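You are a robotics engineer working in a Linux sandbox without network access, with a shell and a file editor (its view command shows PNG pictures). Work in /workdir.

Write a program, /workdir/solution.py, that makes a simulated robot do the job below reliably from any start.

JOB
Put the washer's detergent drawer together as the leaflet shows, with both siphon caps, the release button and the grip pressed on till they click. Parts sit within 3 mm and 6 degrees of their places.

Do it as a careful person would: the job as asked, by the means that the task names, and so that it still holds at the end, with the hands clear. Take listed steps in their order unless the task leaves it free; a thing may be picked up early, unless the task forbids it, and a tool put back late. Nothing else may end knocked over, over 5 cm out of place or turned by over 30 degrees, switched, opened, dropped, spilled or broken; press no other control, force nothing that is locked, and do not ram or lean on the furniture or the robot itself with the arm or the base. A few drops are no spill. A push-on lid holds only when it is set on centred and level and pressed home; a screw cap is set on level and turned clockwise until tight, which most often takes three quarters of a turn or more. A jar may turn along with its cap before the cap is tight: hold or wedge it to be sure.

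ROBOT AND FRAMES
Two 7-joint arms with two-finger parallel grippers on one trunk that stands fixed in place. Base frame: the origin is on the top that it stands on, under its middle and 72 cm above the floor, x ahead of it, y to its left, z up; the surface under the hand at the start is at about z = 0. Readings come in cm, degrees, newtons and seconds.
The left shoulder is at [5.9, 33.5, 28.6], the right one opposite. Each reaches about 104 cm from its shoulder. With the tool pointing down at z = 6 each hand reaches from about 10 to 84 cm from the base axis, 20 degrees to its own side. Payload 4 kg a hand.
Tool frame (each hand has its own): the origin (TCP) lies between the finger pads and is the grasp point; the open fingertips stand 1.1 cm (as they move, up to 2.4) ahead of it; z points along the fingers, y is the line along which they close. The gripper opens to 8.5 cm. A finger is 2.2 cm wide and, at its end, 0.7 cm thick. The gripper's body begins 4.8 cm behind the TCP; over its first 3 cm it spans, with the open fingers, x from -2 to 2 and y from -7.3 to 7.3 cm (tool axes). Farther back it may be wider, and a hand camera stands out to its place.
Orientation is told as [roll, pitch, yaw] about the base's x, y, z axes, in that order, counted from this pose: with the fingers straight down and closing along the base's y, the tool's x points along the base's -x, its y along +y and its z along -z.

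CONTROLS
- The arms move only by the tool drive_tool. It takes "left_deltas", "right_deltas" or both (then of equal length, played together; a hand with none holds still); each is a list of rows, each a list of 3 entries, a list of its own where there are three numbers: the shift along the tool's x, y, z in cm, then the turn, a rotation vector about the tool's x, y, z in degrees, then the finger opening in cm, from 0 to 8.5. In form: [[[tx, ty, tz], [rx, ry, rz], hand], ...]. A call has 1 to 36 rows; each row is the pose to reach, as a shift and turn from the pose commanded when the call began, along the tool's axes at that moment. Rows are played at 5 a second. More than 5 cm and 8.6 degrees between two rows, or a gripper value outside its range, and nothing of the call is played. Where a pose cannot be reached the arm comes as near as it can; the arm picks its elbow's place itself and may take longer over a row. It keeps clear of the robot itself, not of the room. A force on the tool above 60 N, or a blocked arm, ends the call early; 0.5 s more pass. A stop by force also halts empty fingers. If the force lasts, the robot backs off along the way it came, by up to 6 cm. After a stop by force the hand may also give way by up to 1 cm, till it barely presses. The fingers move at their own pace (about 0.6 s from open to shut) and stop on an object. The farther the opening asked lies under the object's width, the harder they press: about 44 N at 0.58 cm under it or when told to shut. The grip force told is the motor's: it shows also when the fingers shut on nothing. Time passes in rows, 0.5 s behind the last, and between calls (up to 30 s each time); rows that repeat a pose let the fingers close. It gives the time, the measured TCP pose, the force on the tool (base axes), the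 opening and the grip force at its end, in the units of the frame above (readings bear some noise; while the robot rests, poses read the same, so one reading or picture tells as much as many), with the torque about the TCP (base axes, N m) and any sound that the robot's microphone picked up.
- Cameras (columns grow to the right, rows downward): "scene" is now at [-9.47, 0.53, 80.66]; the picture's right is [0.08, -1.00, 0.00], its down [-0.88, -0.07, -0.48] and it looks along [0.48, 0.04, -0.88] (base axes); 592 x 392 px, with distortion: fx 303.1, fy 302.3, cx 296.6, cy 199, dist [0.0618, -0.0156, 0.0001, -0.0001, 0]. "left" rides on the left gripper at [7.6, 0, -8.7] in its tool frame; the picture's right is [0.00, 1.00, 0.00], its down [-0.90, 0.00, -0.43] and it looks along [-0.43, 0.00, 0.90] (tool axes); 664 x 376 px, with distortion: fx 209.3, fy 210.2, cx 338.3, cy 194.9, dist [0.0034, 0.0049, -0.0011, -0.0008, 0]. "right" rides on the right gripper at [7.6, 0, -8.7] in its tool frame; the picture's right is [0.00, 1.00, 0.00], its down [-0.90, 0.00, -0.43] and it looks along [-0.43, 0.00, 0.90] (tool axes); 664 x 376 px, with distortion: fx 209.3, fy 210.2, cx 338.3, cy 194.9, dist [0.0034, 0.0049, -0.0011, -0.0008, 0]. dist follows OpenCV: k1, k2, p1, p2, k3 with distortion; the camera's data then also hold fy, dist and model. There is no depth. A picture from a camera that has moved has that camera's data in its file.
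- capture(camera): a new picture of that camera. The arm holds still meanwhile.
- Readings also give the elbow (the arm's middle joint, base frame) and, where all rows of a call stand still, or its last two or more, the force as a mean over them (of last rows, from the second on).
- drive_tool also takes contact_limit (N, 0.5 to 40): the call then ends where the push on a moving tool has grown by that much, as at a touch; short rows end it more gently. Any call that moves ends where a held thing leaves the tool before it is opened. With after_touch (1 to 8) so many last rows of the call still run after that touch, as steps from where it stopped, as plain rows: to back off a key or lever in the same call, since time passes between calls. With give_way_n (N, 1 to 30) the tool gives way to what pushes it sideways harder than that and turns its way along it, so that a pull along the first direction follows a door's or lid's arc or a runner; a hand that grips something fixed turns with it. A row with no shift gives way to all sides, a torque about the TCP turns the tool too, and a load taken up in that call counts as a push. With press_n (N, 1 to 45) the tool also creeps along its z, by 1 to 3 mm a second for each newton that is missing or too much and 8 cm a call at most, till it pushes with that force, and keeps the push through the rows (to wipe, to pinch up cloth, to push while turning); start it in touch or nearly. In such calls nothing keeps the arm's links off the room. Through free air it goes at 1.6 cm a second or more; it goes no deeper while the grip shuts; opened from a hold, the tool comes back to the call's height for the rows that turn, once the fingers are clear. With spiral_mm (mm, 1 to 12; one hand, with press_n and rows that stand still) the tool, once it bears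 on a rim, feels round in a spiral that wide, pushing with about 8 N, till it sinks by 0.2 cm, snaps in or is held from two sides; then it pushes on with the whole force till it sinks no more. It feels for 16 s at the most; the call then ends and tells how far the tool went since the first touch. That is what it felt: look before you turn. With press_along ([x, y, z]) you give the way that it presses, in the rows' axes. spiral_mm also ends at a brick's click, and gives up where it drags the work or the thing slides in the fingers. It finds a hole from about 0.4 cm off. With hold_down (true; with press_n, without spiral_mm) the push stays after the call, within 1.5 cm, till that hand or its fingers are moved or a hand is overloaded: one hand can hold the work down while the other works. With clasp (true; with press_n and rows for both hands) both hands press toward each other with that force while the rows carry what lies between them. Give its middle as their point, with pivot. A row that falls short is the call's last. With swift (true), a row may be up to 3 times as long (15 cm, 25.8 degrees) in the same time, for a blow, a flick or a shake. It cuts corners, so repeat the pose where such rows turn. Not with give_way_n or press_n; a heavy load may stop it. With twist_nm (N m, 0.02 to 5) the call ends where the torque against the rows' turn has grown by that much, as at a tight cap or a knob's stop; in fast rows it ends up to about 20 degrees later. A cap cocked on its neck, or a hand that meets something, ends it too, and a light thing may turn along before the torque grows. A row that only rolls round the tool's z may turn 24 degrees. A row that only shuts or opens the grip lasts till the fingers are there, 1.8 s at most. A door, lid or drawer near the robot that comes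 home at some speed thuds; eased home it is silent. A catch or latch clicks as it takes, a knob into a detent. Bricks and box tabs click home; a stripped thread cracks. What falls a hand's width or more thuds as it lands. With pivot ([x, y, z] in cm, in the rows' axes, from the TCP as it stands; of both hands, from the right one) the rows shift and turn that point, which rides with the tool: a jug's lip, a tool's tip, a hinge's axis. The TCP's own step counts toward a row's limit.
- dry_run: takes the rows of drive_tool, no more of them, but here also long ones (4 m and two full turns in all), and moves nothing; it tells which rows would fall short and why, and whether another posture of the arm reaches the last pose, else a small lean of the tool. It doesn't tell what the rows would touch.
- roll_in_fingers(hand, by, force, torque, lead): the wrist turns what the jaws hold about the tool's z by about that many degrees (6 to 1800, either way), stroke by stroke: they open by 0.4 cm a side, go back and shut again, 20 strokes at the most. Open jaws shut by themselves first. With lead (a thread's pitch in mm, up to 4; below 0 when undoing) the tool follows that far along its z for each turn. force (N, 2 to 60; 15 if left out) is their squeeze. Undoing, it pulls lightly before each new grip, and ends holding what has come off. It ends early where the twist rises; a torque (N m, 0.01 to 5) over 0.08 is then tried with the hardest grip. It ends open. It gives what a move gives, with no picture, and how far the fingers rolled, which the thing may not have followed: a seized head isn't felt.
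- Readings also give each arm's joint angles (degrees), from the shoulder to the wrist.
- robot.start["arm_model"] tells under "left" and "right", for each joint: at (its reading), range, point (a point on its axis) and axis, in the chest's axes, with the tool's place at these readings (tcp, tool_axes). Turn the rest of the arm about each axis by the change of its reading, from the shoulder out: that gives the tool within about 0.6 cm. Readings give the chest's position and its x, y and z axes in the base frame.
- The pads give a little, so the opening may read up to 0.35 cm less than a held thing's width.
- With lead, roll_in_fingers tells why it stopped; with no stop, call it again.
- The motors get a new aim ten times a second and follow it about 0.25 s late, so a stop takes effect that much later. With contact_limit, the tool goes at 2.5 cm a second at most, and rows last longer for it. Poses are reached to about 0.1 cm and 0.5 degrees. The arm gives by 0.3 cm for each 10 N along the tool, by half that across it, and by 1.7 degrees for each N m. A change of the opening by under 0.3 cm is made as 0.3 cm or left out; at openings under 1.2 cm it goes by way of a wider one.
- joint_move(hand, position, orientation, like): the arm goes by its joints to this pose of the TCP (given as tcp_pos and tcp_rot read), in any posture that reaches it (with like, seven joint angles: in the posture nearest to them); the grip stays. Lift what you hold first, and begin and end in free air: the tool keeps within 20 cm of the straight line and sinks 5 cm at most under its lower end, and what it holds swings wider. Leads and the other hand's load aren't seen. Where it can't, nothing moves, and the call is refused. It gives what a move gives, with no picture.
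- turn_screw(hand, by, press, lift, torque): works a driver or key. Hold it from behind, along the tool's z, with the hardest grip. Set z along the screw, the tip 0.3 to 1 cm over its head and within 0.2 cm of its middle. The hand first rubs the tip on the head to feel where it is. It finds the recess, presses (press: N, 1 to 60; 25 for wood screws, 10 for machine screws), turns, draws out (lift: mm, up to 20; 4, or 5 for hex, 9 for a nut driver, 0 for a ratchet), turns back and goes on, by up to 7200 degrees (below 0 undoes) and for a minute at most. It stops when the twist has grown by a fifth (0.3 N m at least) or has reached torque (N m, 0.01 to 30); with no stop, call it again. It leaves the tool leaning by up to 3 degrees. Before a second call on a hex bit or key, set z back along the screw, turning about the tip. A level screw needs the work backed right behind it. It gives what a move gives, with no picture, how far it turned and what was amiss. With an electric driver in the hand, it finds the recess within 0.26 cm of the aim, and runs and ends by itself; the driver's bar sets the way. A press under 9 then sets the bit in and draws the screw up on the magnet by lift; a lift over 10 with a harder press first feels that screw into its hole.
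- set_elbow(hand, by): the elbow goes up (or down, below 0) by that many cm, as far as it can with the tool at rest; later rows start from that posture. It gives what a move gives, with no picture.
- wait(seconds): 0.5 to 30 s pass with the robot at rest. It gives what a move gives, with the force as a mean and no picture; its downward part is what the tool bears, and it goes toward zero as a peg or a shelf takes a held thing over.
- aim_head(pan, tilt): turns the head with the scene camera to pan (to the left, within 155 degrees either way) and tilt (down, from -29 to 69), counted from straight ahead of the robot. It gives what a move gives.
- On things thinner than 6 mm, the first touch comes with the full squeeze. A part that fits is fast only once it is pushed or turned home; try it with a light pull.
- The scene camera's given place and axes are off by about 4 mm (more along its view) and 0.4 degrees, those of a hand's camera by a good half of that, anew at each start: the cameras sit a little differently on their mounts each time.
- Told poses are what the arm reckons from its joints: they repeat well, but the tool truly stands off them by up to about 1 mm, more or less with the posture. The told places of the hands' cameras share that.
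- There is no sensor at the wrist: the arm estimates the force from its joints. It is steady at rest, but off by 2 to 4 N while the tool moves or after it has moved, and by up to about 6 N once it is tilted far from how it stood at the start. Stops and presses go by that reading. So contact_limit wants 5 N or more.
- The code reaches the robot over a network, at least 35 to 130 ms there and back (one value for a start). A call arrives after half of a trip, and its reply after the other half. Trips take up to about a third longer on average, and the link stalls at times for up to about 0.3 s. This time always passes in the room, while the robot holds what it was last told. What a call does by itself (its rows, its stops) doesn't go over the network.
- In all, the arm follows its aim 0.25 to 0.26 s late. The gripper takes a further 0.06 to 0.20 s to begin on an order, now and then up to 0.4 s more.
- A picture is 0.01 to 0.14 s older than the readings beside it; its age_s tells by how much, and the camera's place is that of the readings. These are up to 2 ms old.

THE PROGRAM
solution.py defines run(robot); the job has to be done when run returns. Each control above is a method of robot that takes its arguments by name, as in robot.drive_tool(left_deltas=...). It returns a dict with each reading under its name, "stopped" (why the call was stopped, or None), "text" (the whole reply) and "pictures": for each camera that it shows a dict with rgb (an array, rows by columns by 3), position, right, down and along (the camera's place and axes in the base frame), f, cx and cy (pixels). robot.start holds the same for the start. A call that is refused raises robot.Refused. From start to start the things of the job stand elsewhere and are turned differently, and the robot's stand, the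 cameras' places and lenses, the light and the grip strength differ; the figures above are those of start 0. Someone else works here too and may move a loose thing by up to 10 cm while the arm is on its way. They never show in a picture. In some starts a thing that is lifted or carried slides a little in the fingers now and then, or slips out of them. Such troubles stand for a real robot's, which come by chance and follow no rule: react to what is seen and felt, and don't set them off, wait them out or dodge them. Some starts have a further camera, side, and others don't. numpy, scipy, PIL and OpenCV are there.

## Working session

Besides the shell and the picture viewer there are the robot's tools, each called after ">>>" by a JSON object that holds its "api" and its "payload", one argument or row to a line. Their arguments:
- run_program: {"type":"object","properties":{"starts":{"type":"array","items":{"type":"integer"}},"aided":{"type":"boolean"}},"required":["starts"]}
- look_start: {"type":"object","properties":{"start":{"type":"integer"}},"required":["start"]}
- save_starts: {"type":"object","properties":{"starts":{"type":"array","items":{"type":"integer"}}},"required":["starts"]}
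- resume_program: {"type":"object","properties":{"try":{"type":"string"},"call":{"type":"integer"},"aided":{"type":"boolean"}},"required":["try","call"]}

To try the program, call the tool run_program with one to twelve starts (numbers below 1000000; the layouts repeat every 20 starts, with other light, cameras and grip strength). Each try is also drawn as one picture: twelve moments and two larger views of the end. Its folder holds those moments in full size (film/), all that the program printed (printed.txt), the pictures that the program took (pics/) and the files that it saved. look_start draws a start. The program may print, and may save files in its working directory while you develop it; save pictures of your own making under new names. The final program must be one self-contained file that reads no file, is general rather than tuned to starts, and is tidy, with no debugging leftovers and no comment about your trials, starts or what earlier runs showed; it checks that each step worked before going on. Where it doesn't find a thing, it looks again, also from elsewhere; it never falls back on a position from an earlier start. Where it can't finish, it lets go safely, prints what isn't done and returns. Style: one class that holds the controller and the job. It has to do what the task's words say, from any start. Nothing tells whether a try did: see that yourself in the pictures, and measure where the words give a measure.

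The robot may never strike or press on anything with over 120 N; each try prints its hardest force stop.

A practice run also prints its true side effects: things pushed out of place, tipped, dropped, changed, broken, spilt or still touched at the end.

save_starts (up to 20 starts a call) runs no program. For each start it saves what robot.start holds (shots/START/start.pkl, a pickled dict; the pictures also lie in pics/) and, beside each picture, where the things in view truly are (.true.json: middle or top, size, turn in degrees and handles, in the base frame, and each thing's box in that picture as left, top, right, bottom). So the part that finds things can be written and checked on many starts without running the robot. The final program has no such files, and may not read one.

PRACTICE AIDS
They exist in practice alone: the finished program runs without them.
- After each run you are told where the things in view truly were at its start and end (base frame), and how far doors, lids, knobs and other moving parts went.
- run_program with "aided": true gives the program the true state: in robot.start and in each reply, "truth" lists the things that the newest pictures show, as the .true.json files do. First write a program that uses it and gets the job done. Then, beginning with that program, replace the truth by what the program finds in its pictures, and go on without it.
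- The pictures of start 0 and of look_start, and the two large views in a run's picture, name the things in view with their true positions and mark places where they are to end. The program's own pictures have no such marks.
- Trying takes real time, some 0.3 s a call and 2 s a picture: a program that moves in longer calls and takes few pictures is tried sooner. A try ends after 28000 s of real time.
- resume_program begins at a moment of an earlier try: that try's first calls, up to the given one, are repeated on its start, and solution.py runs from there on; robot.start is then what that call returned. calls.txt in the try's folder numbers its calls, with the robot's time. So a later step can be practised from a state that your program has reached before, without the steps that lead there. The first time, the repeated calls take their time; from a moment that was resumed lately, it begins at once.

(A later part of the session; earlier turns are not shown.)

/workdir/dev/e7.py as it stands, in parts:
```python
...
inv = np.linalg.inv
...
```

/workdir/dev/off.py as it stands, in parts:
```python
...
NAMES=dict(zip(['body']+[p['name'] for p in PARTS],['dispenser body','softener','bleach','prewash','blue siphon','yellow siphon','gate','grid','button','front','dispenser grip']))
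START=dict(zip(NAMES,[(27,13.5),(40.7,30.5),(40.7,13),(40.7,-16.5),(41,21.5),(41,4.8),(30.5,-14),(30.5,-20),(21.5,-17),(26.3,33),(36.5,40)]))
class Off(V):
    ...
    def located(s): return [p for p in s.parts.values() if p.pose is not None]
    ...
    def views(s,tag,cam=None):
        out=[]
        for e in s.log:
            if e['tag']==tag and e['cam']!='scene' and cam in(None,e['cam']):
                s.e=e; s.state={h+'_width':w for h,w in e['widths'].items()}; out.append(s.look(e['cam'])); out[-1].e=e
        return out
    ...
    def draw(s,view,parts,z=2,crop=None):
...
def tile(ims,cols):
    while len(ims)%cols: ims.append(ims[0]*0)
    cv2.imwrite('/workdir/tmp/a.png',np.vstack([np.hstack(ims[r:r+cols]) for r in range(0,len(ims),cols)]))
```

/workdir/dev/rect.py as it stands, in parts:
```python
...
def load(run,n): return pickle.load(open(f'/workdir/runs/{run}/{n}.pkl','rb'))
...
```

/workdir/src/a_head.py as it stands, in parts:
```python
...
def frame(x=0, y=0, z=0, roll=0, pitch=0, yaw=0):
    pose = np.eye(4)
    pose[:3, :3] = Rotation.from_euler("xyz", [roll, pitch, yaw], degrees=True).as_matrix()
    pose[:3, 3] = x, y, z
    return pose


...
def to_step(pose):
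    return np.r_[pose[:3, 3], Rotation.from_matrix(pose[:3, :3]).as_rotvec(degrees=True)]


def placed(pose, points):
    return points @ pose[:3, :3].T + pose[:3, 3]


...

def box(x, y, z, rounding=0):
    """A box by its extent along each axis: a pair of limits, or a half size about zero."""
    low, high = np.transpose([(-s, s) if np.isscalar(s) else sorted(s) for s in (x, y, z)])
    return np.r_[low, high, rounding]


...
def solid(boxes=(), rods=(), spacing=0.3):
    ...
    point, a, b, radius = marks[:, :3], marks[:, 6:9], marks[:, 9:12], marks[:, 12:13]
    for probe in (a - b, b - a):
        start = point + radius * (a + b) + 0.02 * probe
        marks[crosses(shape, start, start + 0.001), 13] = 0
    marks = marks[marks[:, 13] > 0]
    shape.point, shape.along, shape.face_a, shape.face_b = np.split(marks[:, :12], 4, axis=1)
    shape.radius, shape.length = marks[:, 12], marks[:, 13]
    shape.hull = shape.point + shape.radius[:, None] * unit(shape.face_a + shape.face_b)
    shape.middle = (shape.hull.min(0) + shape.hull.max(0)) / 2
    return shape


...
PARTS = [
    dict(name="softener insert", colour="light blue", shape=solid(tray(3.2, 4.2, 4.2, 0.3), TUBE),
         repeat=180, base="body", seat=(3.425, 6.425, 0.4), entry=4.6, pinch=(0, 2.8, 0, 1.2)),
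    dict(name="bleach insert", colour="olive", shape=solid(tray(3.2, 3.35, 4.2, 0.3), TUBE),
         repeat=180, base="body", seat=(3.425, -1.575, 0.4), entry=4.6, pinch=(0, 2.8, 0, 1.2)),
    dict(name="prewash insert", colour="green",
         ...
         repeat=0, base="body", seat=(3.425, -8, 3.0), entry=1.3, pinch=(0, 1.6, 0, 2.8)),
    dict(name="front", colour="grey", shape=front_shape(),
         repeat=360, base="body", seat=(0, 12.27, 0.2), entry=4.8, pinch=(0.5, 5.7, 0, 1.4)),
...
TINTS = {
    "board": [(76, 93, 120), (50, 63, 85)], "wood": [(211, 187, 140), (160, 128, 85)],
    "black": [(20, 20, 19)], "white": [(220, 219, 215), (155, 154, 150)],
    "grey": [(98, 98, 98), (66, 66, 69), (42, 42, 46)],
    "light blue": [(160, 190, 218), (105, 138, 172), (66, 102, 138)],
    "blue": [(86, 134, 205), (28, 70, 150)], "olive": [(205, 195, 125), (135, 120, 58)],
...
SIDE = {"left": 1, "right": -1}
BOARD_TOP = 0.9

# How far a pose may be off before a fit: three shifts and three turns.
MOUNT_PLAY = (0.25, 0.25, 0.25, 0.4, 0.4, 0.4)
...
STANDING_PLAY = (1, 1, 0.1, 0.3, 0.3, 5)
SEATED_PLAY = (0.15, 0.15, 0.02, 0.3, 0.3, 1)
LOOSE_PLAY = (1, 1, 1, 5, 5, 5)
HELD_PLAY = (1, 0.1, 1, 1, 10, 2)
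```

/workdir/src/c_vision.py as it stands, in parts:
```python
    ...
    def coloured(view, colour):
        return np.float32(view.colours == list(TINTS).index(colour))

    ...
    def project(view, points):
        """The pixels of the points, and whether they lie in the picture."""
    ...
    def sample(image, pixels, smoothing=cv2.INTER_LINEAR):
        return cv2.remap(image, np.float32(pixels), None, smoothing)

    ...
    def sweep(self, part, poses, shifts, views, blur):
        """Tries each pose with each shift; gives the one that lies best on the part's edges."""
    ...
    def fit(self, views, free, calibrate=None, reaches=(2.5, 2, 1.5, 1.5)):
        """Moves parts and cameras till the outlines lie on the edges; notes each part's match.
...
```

View /workdir/start0/pics/000_scene.png

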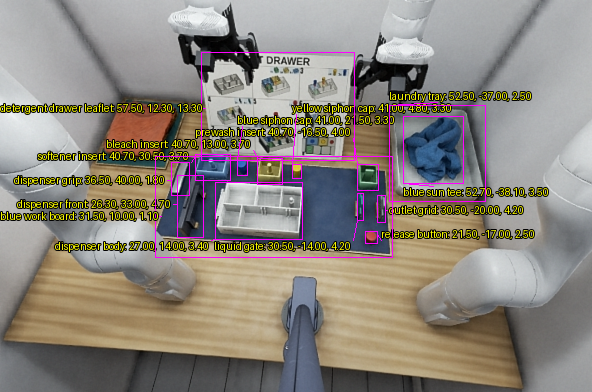

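```bash
cd /workdir; cat > dev/t0.py <<'E'
exec(open('/workdir/dev/off.py').read())
o=Off('010_start27')
vs=o.views('survey')
tile([v.image.astype('u1')[::-1,::-1,::-1].copy() for v in vs],2)
print(vs[0].e['truth'].keys()); print([t for n,t in vs[0].e['truth'].items() if 'body' in n or 'front' in n or 'gate' in n])
E
python3 dev/t0.py
```

```text
dict_keys(['softener insert', 'bleach insert', 'prewash insert', 'liquid gate', 'outlet grid', 'dispenser front', 'blue siphon cap', 'yellow siphon cap', 'release button', 'dispenser grip', 'detergent drawer leaflet', 'dispenser body', 'blue work board', 'blue sun tee', 'laundry tray', 'folded orange tee'])
[{'name': 'liquid gate', 'centre': [30.5, -14.0, 4.2], 'size': [0.4, 6.4, 6.6], 'yaw': -90.0, 'tilt': 0, 'foot_top_z': [0.9, 7.5], 'at': 9.8}, {'name': 'dispenser front', 'centre': [26.3, 33.0, 4.7], 'size': [2.4, 16.4, 7.6], 'yaw': -90.0, 'tilt': 0, 'foot_top_z': [0.9, 8.5], 'at': 9.8}, {'name': 'dispenser body', 'centre': [27.0, 14.0, 3.4], 'size': [23.0, 14.0, 5.0], 'yaw': -90.0, 'tilt': 0, 'foot_top_z': [0.9, 5.9], 'at': 9.8}]
```

View /workdir/tmp/a.png

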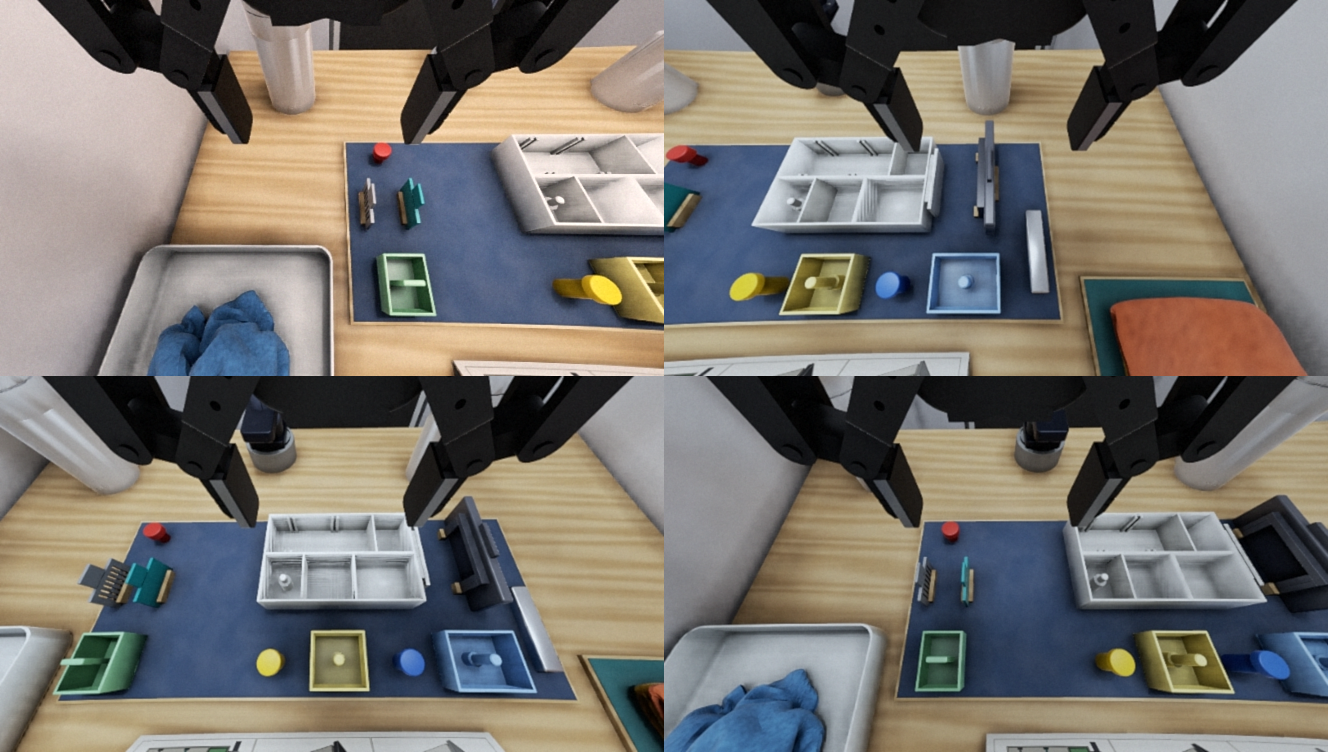

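```bash
cd /workdir; python3 - <<'E'
import re
s=open('src/a_head.py').read()
s=s.replace('''    shape.middle = (shape.hull.min(0) + shape.hull.max(0)) / 2
''','''    shape.middle = (shape.hull.min(0) + shape.hull.max(0)) / 2
    shape.half = shape.hull.max(0) - shape.middle
''')
s=s.replace('colour="olive"','colour="olive, wood"').replace('name="front", colour="grey"','name="front", colour="grey, black"')
s=s.replace('''def box(x, y, z''','''def spread(reach, step):
    """Evenly spaced values from -reach to reach."""
    return np.linspace(-reach, reach, 2 * int(np.ceil(reach / step - 1e-6)) + 1)


def box(x, y, z''')
s=s.replace('''BOARD_TOP = 0.9
''','''BOARD_TOP = 0.9
TABLE = np.moveaxis(np.mgrid[10:62:0.5, -50:60:0.5, 0:1][..., 0], 0, -1)     # where to search
''')
open('src/a_head.py','w').write(s)
s=open('src/c_vision.py').read()
s=s.replace('''return np.float32(view.colours == list(TINTS).index(colour))''','''return np.float32([name in colour.split(", ") for name in TINTS])[view.colours]''')
open('src/c_vision.py','w').write(s)
E
cat > src/d_find.py <<'E'
    # ---------------------------------------------------------------- finding

    def colour_map(self, part, colour, heights, views):
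        """Over the table: the share of the lines of sight through these heights that show the
        colour, leaving out what other parts and the hands cover."""
        shown, seen = 0, 0.5
        for view in views:
            free = np.ones(view.colours.shape, np.float32)
            covers = [placed(p.pose, p.shape.hull) for p in self.located() if p is not part]
            covers += [placed(pose, np.array(list(product(*zip(low, high)))))
                       for shape, pose in view.grippers for low, high in zip(shape.low, shape.high)]
            for points in covers:
                if placed(inv(view.pose), points)[:, 2].min() > 0.5:
                    pixels = np.clip(self.project(view, points)[0], -5000, 5000)
                    cv2.fillConvexPoly(free, cv2.convexHull(np.int32(pixels)), 0)
            layers = np.dstack([free * self.coloured(view, colour), free])
            for height in heights:
                pixels, inside = self.project(view, TABLE + (0, 0, height))
                values = self.sample(layers, pixels) * inside[..., None]
                shown, seen = shown + values[..., 0], seen + values[..., 1]
        return np.float32(shown / seen)

    def likely_places(self, part, views):
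        """The places where the part's colour stands out most, those on the board first."""
        board = np.uint8(self.colour_map(part, "board", [BOARD_TOP], views) > 0.4)
        rims = cv2.findContours(board, cv2.RETR_EXTERNAL, cv2.CHAIN_APPROX_SIMPLE)[0]
        weight = np.full(board.shape, 0.3, np.float32)
        if rims:
            cv2.fillConvexPoly(weight, cv2.convexHull(max(rims, key=cv2.contourArea)), 1)
        heights = BOARD_TOP + part.shape.half[2] * np.array([0.8, 1.3, 1.8])
        share = weight * self.colour_map(part, part.colour, heights, views) ** 2
        size = norm(part.shape.half[:2])
        blob = cv2.GaussianBlur(share, (0, 0), size) - cv2.GaussianBlur(share, (0, 0), 2 * size)
        peaks = (blob == cv2.dilate(blob, np.ones((9, 9)))) & (blob > max(0.3 * blob.max(), 0.01))
        return TABLE[peaks][np.argsort(-blob[peaks])][:4] + (0, 0, BOARD_TOP)

    def home_in(self, part, views, reach, turn):
        """Sweeps a standing part about its pose in ever finer steps, then fits it."""
        size, step = norm(part.shape.half[:2]), max(reach / 6, 0.2)
        distance = min(norm(view.pose[:3, 3] - part.pose[:3, 3]) for view in views)
        while step > 0.1:
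            turn_step = np.degrees(step / size)
            turns = spread(turn if part.repeat else 0, turn_step)
            shifts = np.array(list(product(spread(reach, step), spread(reach, step), [0])))
            part.pose = self.sweep(part, [part.pose @ frame(yaw=t) for t in turns], shifts, views,
                                   blur=0.6 * step * views[0].lens["f"] / distance)[1]
            reach, turn, step = 1.2 * step, 1.2 * turn_step, 0.4 * step
        self.fit(views, [(part, part.pose, STANDING_PLAY)])

    def search(self, part, views):
        """Looks for the standing part all over the table; it has no pose if it isn't found."""
        best = 0, None
        for place in self.likely_places(part, views):
            for half_turn in range(max(part.repeat // 180, 1)):
                part.pose = frame(*place, yaw=180 * half_turn)
                self.home_in(part, views, reach=1 + 0.25 * norm(part.shape.half[:2]), turn=90)
                if DEBUG: print('    ', part.name, place[:2], to_step(part.pose), round(part.match, 2))
                if part.match > best[0]:
                    best = part.match, part.pose
        part.match, part.pose = best
E
cat > dev/t1.py <<'E'
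exec(open('/workdir/dev/off.py').read())
DEBUG=len(sys.argv)<3
for r in sys.argv[1:]:
    o=Off('010_start'+r)
    vs=o.views('survey','left'); out=[]
    for n in ['body','front']+[n for n in NAMES if n not in('body','front')]:
        p=o.parts[n]; t=time.time(); o.search(p,vs)
        if p.pose is None: print(n,'none'); continue
        d=to_step(inv(frame(*START[n],.9))@p.pose)
        if DEBUG: print(n,d,round(p.match,2),round(time.time()-t,1))
        out.append('%s %.2f %.2f %.0f'%(n[:4],p.match,norm(d[:2]),d[5] if p.repeat else 0))
    print(r,' | '.join(out))
tile([o.draw(v,o.located(),z=2)[150:700] for v in vs[:3]],1)
E
python3 dev/t1.py 27
```

```text
     body [27. 15.] [26.99 14.08  0.57  0.36  0.18 -0.06] 0.66
     body [27. 15.] [ 27.06  13.96   0.84   0.58  -0.39 179.97] 0.5
body [-0.01  0.58 -0.33  0.36  0.18 -0.06] 0.66 2.4
     front [26.5 32. ] [26.35 33.58  0.73  0.57  0.   -0.16] 0.6
     front [26.5 32. ] [ 26.67  33.56   0.94   0.35  -0.1  177.06] 0.32
front [ 0.05  0.58 -0.17  0.57  0.   -0.16] 0.6 1.7
     softener insert [41. 31.] [40.72 30.99  0.78  0.21  0.02 -0.04] 0.7
     softener insert [26.5 -5. ] [24.45 -6.48  1.01 -0.1  -0.01  3.27] 0.1
softener insert [ 0.02  0.49 -0.12  0.21  0.02 -0.04] 0.7 1.5
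     bleach insert [41.  13.5] [40.72 13.54  0.75 -0.03 -0.02  0.06] 0.66
     bleach insert [18.5 28. ] [16.89 29.03  0.87 -0.01 -0.02 27.41] 0.08
     bleach insert [19. 40.] [17.94 37.8   0.93  0.01 -0.03 -0.23] 0.13
     bleach insert [ 18.5 -10. ] [ 17.95 -11.89   0.84  -0.06   0.03   0.45] 0.17
bleach insert [ 0.02  0.54 -0.15 -0.03 -0.02  0.06] 0.66 2.7
     prewash insert [ 40.5 -15. ] [ 40.69 -16.07   0.66  -0.23  -0.03  -0.19] 0.63
prewash insert [-0.01  0.43 -0.24 -0.23 -0.03 -0.19] 0.63 0.7
     blue siphon cap [41.  22.5] [41.02 21.95  0.77 -0.1  -0.02 -0.94] 0.51
     blue siphon cap [ 47.5 -33. ] [ 46.8  -31.48   0.91   0.02  -0.06   0.31] 0.13
blue siphon cap [ 0.02  0.45 -0.13 -0.1  -0.02 -0.94] 0.51 0.1
     yellow siphon cap [41.5  5. ] [41.01  5.33  0.77  0.08 -0.08  0.08] 0.71
yellow siphon cap [ 0.01  0.53 -0.13  0.08 -0.08  0.08] 0.71 0.1
     liquid gate [ 30. -13.] [ 30.59 -13.37   0.83  -0.16   0.04   0.02] 0.57
     liquid gate [41.5 47.5] [40.26 49.66  0.89  0.06  0.06 89.72] 0.6
liquid gate [ 9.76 63.66 -0.01  0.06  0.06 89.72] 0.6 0.8
     outlet grid [ 30.5 -19. ] [ 30.68 -18.87   0.84  -0.13   0.03   0.47] 0.41
     outlet grid [ 41. -18.] [ 40.88 -17.47   0.89  -0.01   0.04  10.49] 0.2
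     outlet grid [27.5 35. ] [29.4  34.22  0.89  0.   -0.01 -2.4 ] 0.31
outlet grid [ 0.18  1.13 -0.06 -0.13  0.03  0.47] 0.41 1.0
     release button [ 21.5 -16.5] [ 21.66 -16.28   0.84   0.02  -0.     0.04] 0.61
release button [ 0.16  0.72 -0.06  0.02 -0.    0.04] 0.61 0.1
     grip [36.  40.5] [36.5  40.36  0.85  0.   -0.06 -0.53] 0.45
     grip [ 41.5 -28. ] [ 43.25 -26.24   0.93   0.01  -0.04   0.78] 0.23
     grip [ 10. -50.] [  8.19 -48.37   0.89  -0.     0.01 -13.93] 0.1
     grip [ 41.5 -44.5] [ 42.47 -43.92   0.89   0.01  -0.01  -3.97] 0.22
grip [ 0.    0.36 -0.05  0.   -0.06 -0.53] 0.45 1.2
27 body 0.66 0.58 -0 | fron 0.60 0.58 -0 | soft 0.70 0.49 -0 | blea 0.66 0.54 0 | prew 0.63 0.43 -0 | blue 0.51 0.45 0 | yell 0.71 0.54 0 | liqu 0.60 64.41 90 | outl 0.41 1.14 0 | rele 0.61 0.74 0 | grip 0.45 0.36 -1
```

```bash
cd /workdir; cat > dev/t2.py <<'E'
exec(open('/workdir/dev/off.py').read())
DEBUG=False
res={}
for r in range(27,39):
    o=Off('010_start%d'%r)
    vs=o.views('survey','left'); b=o.body
    o.search(b,vs); m0=b.match
    cv=o.views('calib')
    o.fit(vs+cv,[(b,b.pose,STANDING_PLAY)],calibrate='left',reaches=(6,5,4,3,2.5,2,1.5,1.5))
    print(r,'%.2f %.2f'%(m0,b.match),to_step(inv(frame(27,13.5,.9))@b.pose),to_step(o.mount['left']))
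    res[r]=(b.pose,o.mount['left'])
pickle.dump(res,open('/workdir/dev/cal.pkl','wb'))
E
python3 dev/t2.py
```

```text
27 0.66 0.63 [-0.06  0.17 -0.34  0.21  0.08 -0.04] [ 0.32  0.11  0.04  0.08  0.09 -0.06]
28 0.63 0.64 [-0.07  0.01 -0.42 -0.07  0.11 -0.18] [ 0.02 -0.21 -0.14 -0.15 -0.07 -0.11]
29 0.68 0.65 [ 0.03  0.07 -0.02 -0.01 -0.13  0.04] [ 0.04  0.07  0.04  0.03 -0.1  -0.05]
30 0.56 0.55 [ 0.02 -0.01  0.   -0.11 -0.06 -0.02] [-0.27  0.03  0.04 -0.05 -0.1  -0.07]
31 0.27 0.28 [-0.01 -0.06 -0.09 -0.03  2.93  0.12] [ 0.05  0.6   0.03  1.12 -0.02 -0.17]
32 0.69 0.67 [-0.06  0.09  0.2   0.04  0.03  0.  ] [-0.08  0.36  0.21 -0.02 -0.02 -0.12]
33 0.48 0.50 [ 0.    0.04 -0.16 -0.04  0.02  0.03] [-0.01 -0.18 -0.1  -0.11 -0.06  0.03]
34 0.69 0.67 [ 0.   -0.03 -0.41 -0.07 -0.03  0.12] [ 0.02 -0.08 -0.06  0.02 -0.06  0.06]
35 0.66 0.65 [0.01 0.08 0.17 0.06 0.08 0.15] [ 0.26  0.05  0.03  0.02  0.01 -0.05]
36 0.67 0.65 [-0.    0.04  0.    0.02  0.03  0.08] [ 0.14 -0.13 -0.05 -0.06 -0.17 -0.01]
37 0.67 0.65 [-0.01  0.   -0.21 -0.03 -0.04 -0.08] [ 0.21 -0.18 -0.03 -0.24  0.2   0.03]
38 0.66 0.62 [-0.05  0.02 -0.16 -0.19  0.1   0.22] [-0.01 -0.37 -0.16 -0.05  0.01 -0.03]
```

```bash
cd /workdir; cat > dev/t3.py <<'E'
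exec(open('/workdir/dev/off.py').read())
DEBUG=False
ims=[]
for r in (31,33):
    o=Off('010_start%d'%r)
    vs=o.views('survey','left'); b=o.body
    b.pose=frame(27,13.5,.9)
    cv=o.views('calib')
    o.fit(vs+cv,[(b,b.pose,(1,1,.02,.05,.05,5))],calibrate='left',reaches=(8,6,5,4,3,2.5,2,1.5,1.5))
    print(r,'%.2f'%(b.match),to_step(inv(frame(27,13.5,.9))@b.pose),to_step(o.mount['left']))
    ims+=[o.draw(v,[b],z=3,crop=(b,780,500)) for v in cv[1:2]]+[o.draw(v,[],z=3,crop=(b,780,500)) for v in cv[1:2]]
tile(ims,2)
E
python3 dev/t3.py
```

```text
31 0.30 [ 0.04 -0.04 -0.   -0.01  0.04 -0.06] [ 0.11  0.48 -0.14  0.83 -0.05 -0.12]
33 0.50 [ 0.    0.04 -0.   -0.01 -0.   -0.12] [ 0.03 -0.12 -0.24 -0.12 -0.18  0.15]
```

View /workdir/tmp/a.png

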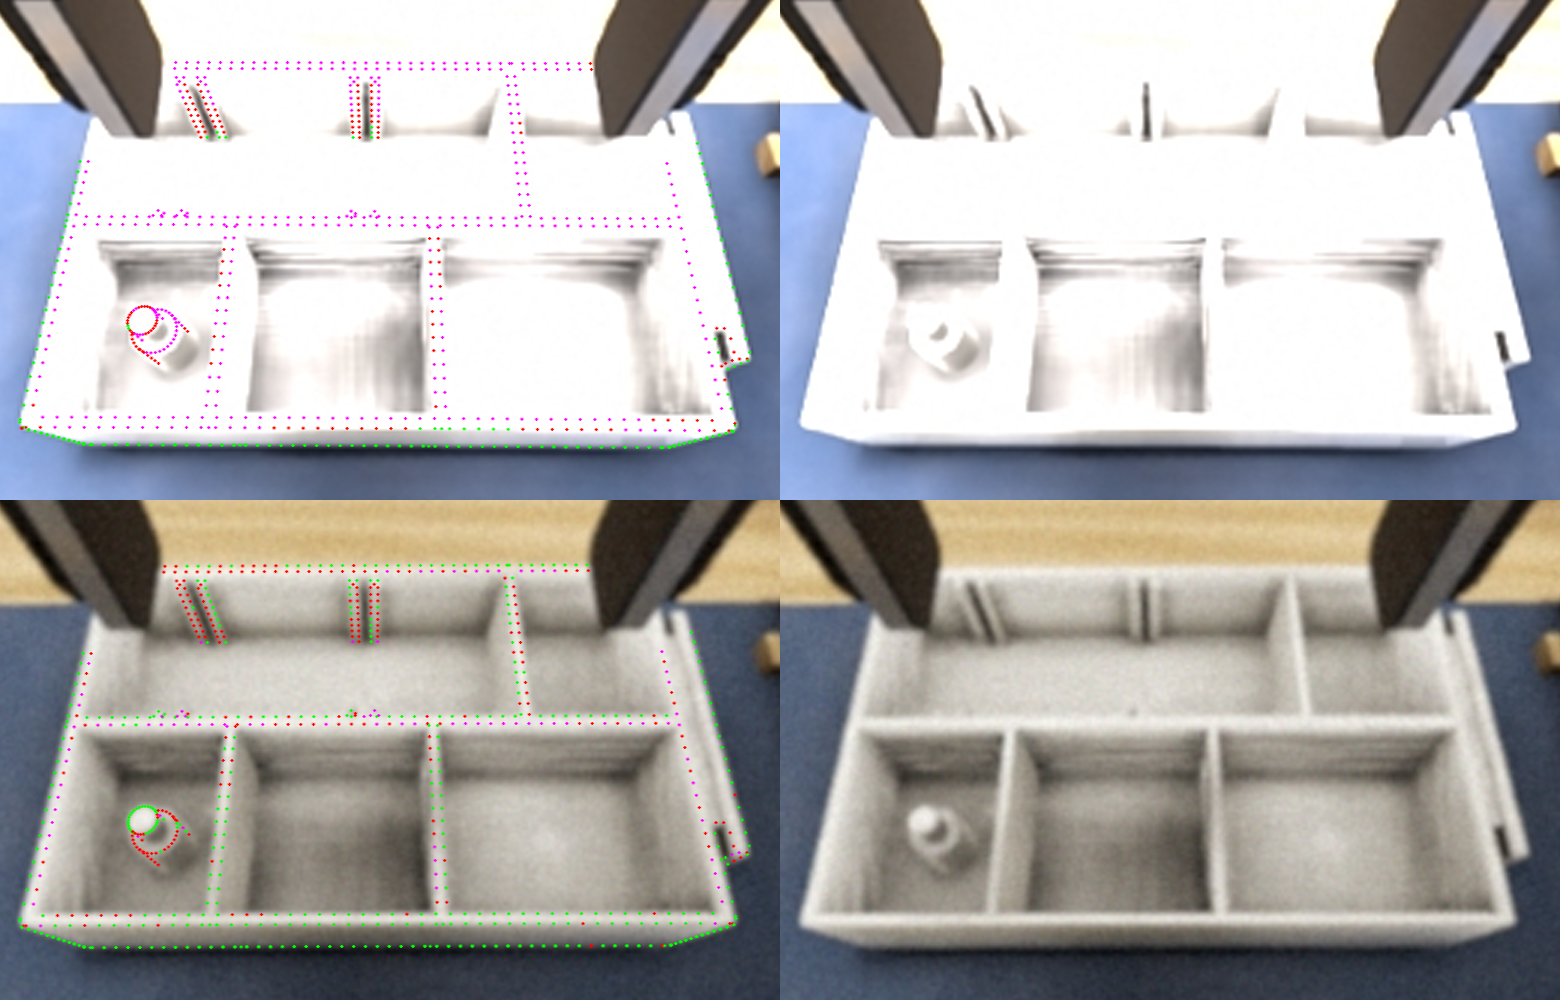

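```bash
cd /workdir; cat > dev/t4.py <<'E'
exec(open('/workdir/dev/off.py').read())
DEBUG=False
BAD={28:('softener insert','blue siphon cap'),33:('softener insert','blue siphon cap','grip'),37:('softener insert','blue siphon cap'),29:('front','grip'),30:('grip',)}
LEVEL=(1,1,.03,.1,.1,5)
def prepare(r):
    o=Off('010_start%d'%r); b=o.body; b.pose=frame(27,13.5,.9)
    vs=o.views('survey','left')+o.views('calib')
    o.fit(vs,[(b,b.pose,LEVEL)],calibrate='left',reaches=(8,6,5,4,3,2.5,2,1.5,1.5))
    for n in START: o.parts[n].pose=frame(*START[n],.9)
    vs=o.views('survey','right')+o.views('softener:hover','right')
    o.parts['softener insert'].pose=None
    o.fit(vs,[(b,b.pose,(.05,.05,.03,.1,.1,.1))],calibrate='right',reaches=(8,6,5,4,3,2.5,2,1.5,1.5))
    for n in START: o.parts[n].pose=frame(*START[n],.9)
    return o
if __name__=='__main__':
  rows=[]
  for r in map(int,sys.argv[1:]):
    o=prepare(r); b=o.body
    print(r,to_step(o.mount['left']),to_step(o.mount['right']))
    for d in PARTS:
        n=d['name']; p=o.parts[n]; tag=NAMES[n]
        if n in BAD.get(r,()): p.pose=None; continue
        v=o.views(tag+':near'); P=p.pose
        p.pose=frame(.3,-.4)@P@frame(yaw=3); o.home_in(p,v,1,8)
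        e=to_step(inv(P)@p.pose); near=[*e[:3],e[5] if p.repeat else 0,p.match]
        base=o.parts[p.base]; out=[]
        for stage,h in (('hover',1.3),('aim',.4)):
            for cams in ((None,'left','right') if stage=='aim' else (None,)):
                vs=o.views(tag+':'+stage,cams); T=vs[0].e['poses']['left']
                keep={q.name:q.pose for q in (b,base)}
                p.pose=base.pose@frame(*p.seat)@frame(z=p.entry+h)
                free=[(p,T,HELD_PLAY),(b,b.pose,STANDING_PLAY)]+([(base,base.pose,SEATED_PLAY)] if base is not b else [])
                o.fit(vs,free,reaches=(4,3,2.5,2,1.5,1.5))
                e=to_step(inv(base.pose@frame(*p.seat)@frame(z=p.entry+h))@p.pose)
                out.append([*e,p.match,b.match,base.match])
                for k in keep: o.parts[k].pose=keep[k]
        vs=o.views(tag+':done'); p.pose=base.pose@frame(*p.seat)
        free=[(p,p.pose,LOOSE_PLAY),(b,b.pose,STANDING_PLAY)]+([(base,base.pose,SEATED_PLAY)] if base is not b else [])
        o.fit(vs,free,reaches=(4,3,2.5,2,1.5,1.5))
        e=to_step(inv(base.pose@frame(*p.seat))@p.pose)
        out.append([*e,p.match,b.match,base.match])
        b.pose=frame(27,13.5,.9)
        if base is not b: base.pose=b.pose@frame(*base.seat)
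        p.pose=base.pose@frame(*p.seat)
        rows.append((r,n,near,out))
  pickle.dump(rows,open('/workdir/tmp/t4_%s.pkl'%sys.argv[1],'wb'))
E
cat > dev/t4s.py <<'E'
import pickle,glob,numpy as np,sys
np.set_printoptions(precision=2,suppress=True,linewidth=220)
rows=sum([pickle.load(open(f,'rb')) for f in glob.glob('/workdir/tmp/t4_*.pkl')],[])
f=lambda a:' '.join('%5.2f'%x for x in a)
mad=lambda a:1.48*np.median(abs(a-np.median(a,0)),0)
for n in dict.fromkeys(r[1] for r in sorted(rows,key=lambda r:r[0])):
    R=[r for r in rows if r[1]==n and r[0]!=31]; near=np.array([r[2] for r in R]); out=np.array([r[3] for r in R])
    print(n,'| near',f(np.median(near,0)),'sd',f(mad(near)[:4]),'min %.2f'%near[:,4].min())
    for k,l in enumerate(['hover','aim','aim L','aim R','done']):
        if l in sys.argv[1:] : print('   %-6s'%l,f(np.median(out[:,k],0)),'| sd',f(mad(out[:,k])[:6]),'| min',f(out[:,k,6:].min(0)))
    d=out[:,2,:6]-out[:,3,:6]; print('   L-R   ',f(np.median(d,0)),'| sd',f(mad(d)))
E
(python3 dev/t4.py 27 28 29 30 31 32 & python3 dev/t4.py 33 34 35 36 37 38; wait); python3 dev/t4s.py aim done
```

```text
33 [ 0.03 -0.11 -0.24 -0.11 -0.17  0.16] [ 0.16  0.35 -0.12  0.23  0.51 -0.13]
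34 [ 0.06  0.09 -0.43 -0.02 -0.15  0.27] [ 0.27  0.17 -0.09  0.17  0.04 -0.14]
35 [ 0.23 -0.01  0.19  0.08  0.11  0.02] [ 0.11  0.37 -0.44 -0.03  0.22  0.12]
36 [ 0.16 -0.12 -0.04 -0.04 -0.21  0.12] [ 0.05  0.34 -0.26  0.08  0.05  0.17]
37 [ 0.19 -0.09 -0.23 -0.29  0.26 -0.  ] [ 0.24  0.17  0.15 -0.1   0.1  -0.09]
38 [ 0.06 -0.24 -0.32  0.09 -0.16  0.1 ] [-0.07  0.28 -0.42  0.18 -0.06  0.14]
27 [ 0.25  0.27 -0.27  0.1   0.32 -0.18] [ 0.01  0.03  0.19  0.14  0.46 -0.14]
28 [ 0.02 -0.02 -0.52 -0.15 -0.07 -0.26] [ 0.22 -0.05 -0.15  0.38  0.04  0.12]
29 [ 0.04  0.06  0.03 -0.01 -0.11 -0.06] [ 0.01  0.27 -0.2  -0.14  0.12  0.13]
30 [-0.24  0.02  0.04 -0.08 -0.2  -0.16] [ 0.06  0.2   0.07  0.15  0.35 -0.1 ]
31 [ 0.1   0.48 -0.13  0.83 -0.03 -0.12] [-0.05 -0.11 -0.12  0.    0.2  -0.28]
32 [-0.1   0.28  0.4   0.02  0.03 -0.24] [-0.18  0.13 -0.01  0.27  0.55 -0.43]
softener insert | near -0.06  0.01  0.02  0.09  0.69 sd  0.04  0.03  0.03  0.06 min 0.64
   aim    -0.03 -0.02  0.01 -0.51  0.91  0.03  0.66  0.64  0.64 | sd  0.14  0.02  0.04  0.29  1.02  0.20 | min  0.50  0.61  0.61
   done    0.09 -0.04  0.09 -0.11 -0.26 -0.01  0.60  0.62  0.62 | sd  0.03  0.03  0.02  0.18  0.43  0.04 | min  0.52  0.60  0.60
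   L-R    -0.08  0.01 -0.07  1.04  1.13 -0.23 | sd  0.06  0.04  0.06  0.21  0.73  0.18
bleach insert | near -0.05  0.01  0.02 -0.03  0.70 sd  0.05  0.04  0.02  0.10 min 0.56
   aim    -0.03 -0.00  0.11 -0.54  1.03  0.24  0.66  0.59  0.59 | sd  0.05  0.09  0.08  0.12  0.80  0.21 | min  0.50  0.55  0.55
   done    0.04 -0.01  0.07 -0.62 -0.14  0.05  0.61  0.59  0.59 | sd  0.04  0.09  0.03  0.61  0.64  0.16 | min  0.54  0.53  0.53
   L-R    -0.06 -0.05 -0.04  0.91  0.93 -0.26 | sd  0.04  0.04  0.13  0.17  0.79  0.12
prewash insert | near -0.03  0.05  0.00 -0.01  0.64 sd  0.02  0.03  0.06  0.23 min 0.55
   aim    -0.10 -0.07 -0.01 -2.62  0.04  0.29  0.63  0.52  0.52 | sd  0.03  0.30  0.06  2.57  0.38  0.38 | min  0.49  0.46  0.46
   done   -0.01 -0.55  0.47 -1.79  0.25  0.17  0.51  0.53  0.53 | sd  0.01  0.04  0.04  0.25  0.47  0.22 | min  0.42  0.48  0.48
   L-R    -0.04 -0.27 -0.05 -0.20 -0.24  0.35 | sd  0.06  0.27  0.13  3.37  0.60  0.42
blue siphon cap | near -0.09  0.01 -0.04  0.00  0.38 sd  0.07  0.03  0.03  0.00 min 0.31
   aim    -0.05 -0.01 -0.17  0.37 -1.28  0.13  0.37  0.64  0.59 | sd  0.02  0.04  0.11  0.52  0.40  0.14 | min  0.32  0.61  0.50
   done    0.07  0.04 -0.04  0.62 -0.78 -0.84  0.45  0.61  0.64 | sd  0.03  0.03  0.03  0.30  0.55  0.58 | min  0.38  0.59  0.55
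   L-R    -0.09 -0.06 -0.07  0.26 -1.06 -0.05 | sd  0.07  0.03  0.07  0.46  1.63  0.33
yellow siphon cap | near -0.02  0.01  0.00  0.00  0.56 sd  0.05  0.04  0.02  0.00 min 0.51
   aim     0.01  0.03 -0.18  0.55 -1.39  0.03  0.44  0.62  0.60 | sd  0.02  0.11  0.07  0.26  0.27  0.19 | min  0.30  0.57  0.48
   done    0.12  0.08 -0.05  1.27 -1.32 -0.46  0.52  0.59  0.60 | sd  0.02  0.05  0.04  0.36  1.02  0.30 | min  0.43  0.53  0.43
   L-R    -0.01  0.01 -0.18  0.37 -1.67  0.21 | sd  0.05  0.11  0.09  0.23  1.25  0.33
liquid gate | near -0.01  0.00  0.03  0.05  0.59 sd  0.02  0.04  0.01  0.31 min 0.40
   aim    -0.06  0.01 -0.02  0.10  0.29  0.06  0.64  0.53  0.53 | sd  0.04  0.06  0.05  0.21  0.23  0.06 | min  0.55  0.48  0.48
   done   -0.03 -0.02  0.05  0.03  0.28  0.08  0.58  0.53  0.53 | sd  0.08  0.04  0.07  0.99  0.39  0.54 | min  0.49  0.46  0.46
   L-R    -0.05  0.06 -0.17  0.81  0.04  0.09 | sd  0.04  0.09  0.17  0.41  0.54  0.68
outlet grid | near -0.00 -0.04  0.02  0.21  0.62 sd  0.06  0.07  0.02  0.37 min 0.53
   aim    -0.04 -0.04 -0.15  0.01 -0.11  0.14  0.58  0.51  0.51 | sd  0.05  0.03  0.05  0.29  0.85  0.29 | min  0.46  0.46  0.46
   done    0.01 -0.04  0.10 -0.11  0.46  0.63  0.58  0.50  0.50 | sd  0.08  0.04  0.14  0.40  0.45  0.32 | min  0.43  0.43  0.43
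   L-R     0.15  0.13 -0.16  1.29 -2.12 -0.53 | sd  0.08  0.12  0.19  0.31  2.01  0.75
release button | near -0.01 -0.03 -0.05  0.00  0.48 sd  0.03  0.03  0.02  0.00 min 0.40
   aim    -0.07 -0.00 -0.25  0.18 -3.17 -0.13  0.41  0.58  0.58 | sd  0.06  0.08  0.07  0.33  0.76  0.26 | min  0.29  0.52  0.52
   done    0.01 -0.03 -0.14 -0.53  0.03  0.40  0.44  0.58  0.58 | sd  0.05  0.02  0.06  0.82  2.01  0.49 | min  0.14  0.22  0.22
   L-R    -0.02 -0.03 -0.25  0.40 -3.27 -0.15 | sd  0.12  0.09  0.11  0.31  0.71  0.35
front | near -0.03  0.01 -0.00 -0.09  0.53 sd  0.06  0.03  0.03  0.15 min 0.35
   aim    -0.05  0.10 -0.03  0.49 -0.16 -0.18  0.58  0.60  0.60 | sd  0.02  0.02  0.03  0.31  0.07  0.14 | min  0.50  0.53  0.53
   done   -0.01 -0.10 -0.06 -1.44 -0.43 -0.16  0.57  0.59  0.59 | sd  0.06  0.05  0.01  0.52  0.18  0.17 | min  0.45  0.54  0.54
   L-R    -0.02  0.00 -0.00  0.54 -0.02  0.02 | sd  0.04  0.06  0.08  0.53  0.19  0.16
grip | near -0.60  0.00 -0.07  0.04  0.64 sd  0.08  0.02  0.02  0.17 min 0.58
   aim    -0.01  0.05  0.01  0.42  0.38 -0.33  0.72  0.59  0.52 | sd  0.05  0.07  0.02  0.04  0.01  0.05 | min  0.61  0.56  0.44
   done    0.01  0.09 -0.02 -0.39  0.34 -0.27  0.77  0.60  0.52 | sd  0.02  0.04  0.04  0.92  0.28  0.29 | min  0.75  0.58  0.44
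   L-R     0.06  0.04 -0.06  0.25  0.05  0.03 | sd  0.01  0.08  0.06  0.34  0.15  0.68
```

```bash
cd /workdir; cat > dev/t5.py <<'E'
__name__='x'
exec(open('/workdir/dev/t4.py').read())
r=int(sys.argv[1]); o=prepare(r); b=o.body; ims=[]
for d in PARTS:
    n=d['name']; p=o.parts[n]; tag=NAMES[n]; base=o.parts[p.base]
    if any(a in n for a in sys.argv[2:]):
        v=o.views(tag+':near'); o.fit(v,[(p,p.pose,STANDING_PLAY)]); ims.append(o.draw(v[0],[p],z=3,crop=(p,380,380)))
        for stage,h in (('aim',p.entry+.4),('done',0)):
            vs=o.views(tag+':'+stage); T=vs[0].e['poses']['left']
            p.pose=base.pose@frame(*p.seat)@frame(z=h)
            o.fit(vs,[(p,T,HELD_PLAY if h else SEATED_PLAY),(b,b.pose,STANDING_PLAY)]+([(base,base.pose,SEATED_PLAY)] if base is not b else []))
            ims+=[o.draw(v,[p,base],z=3 if v.hand=='left' else 5,crop=(p,380,380)) for v in vs]
    p.pose=base.pose@frame(*p.seat)
tile(ims,5)
E
python3 dev/t5.py 27 prewash yellow button grip
```

```text
(no output)
```

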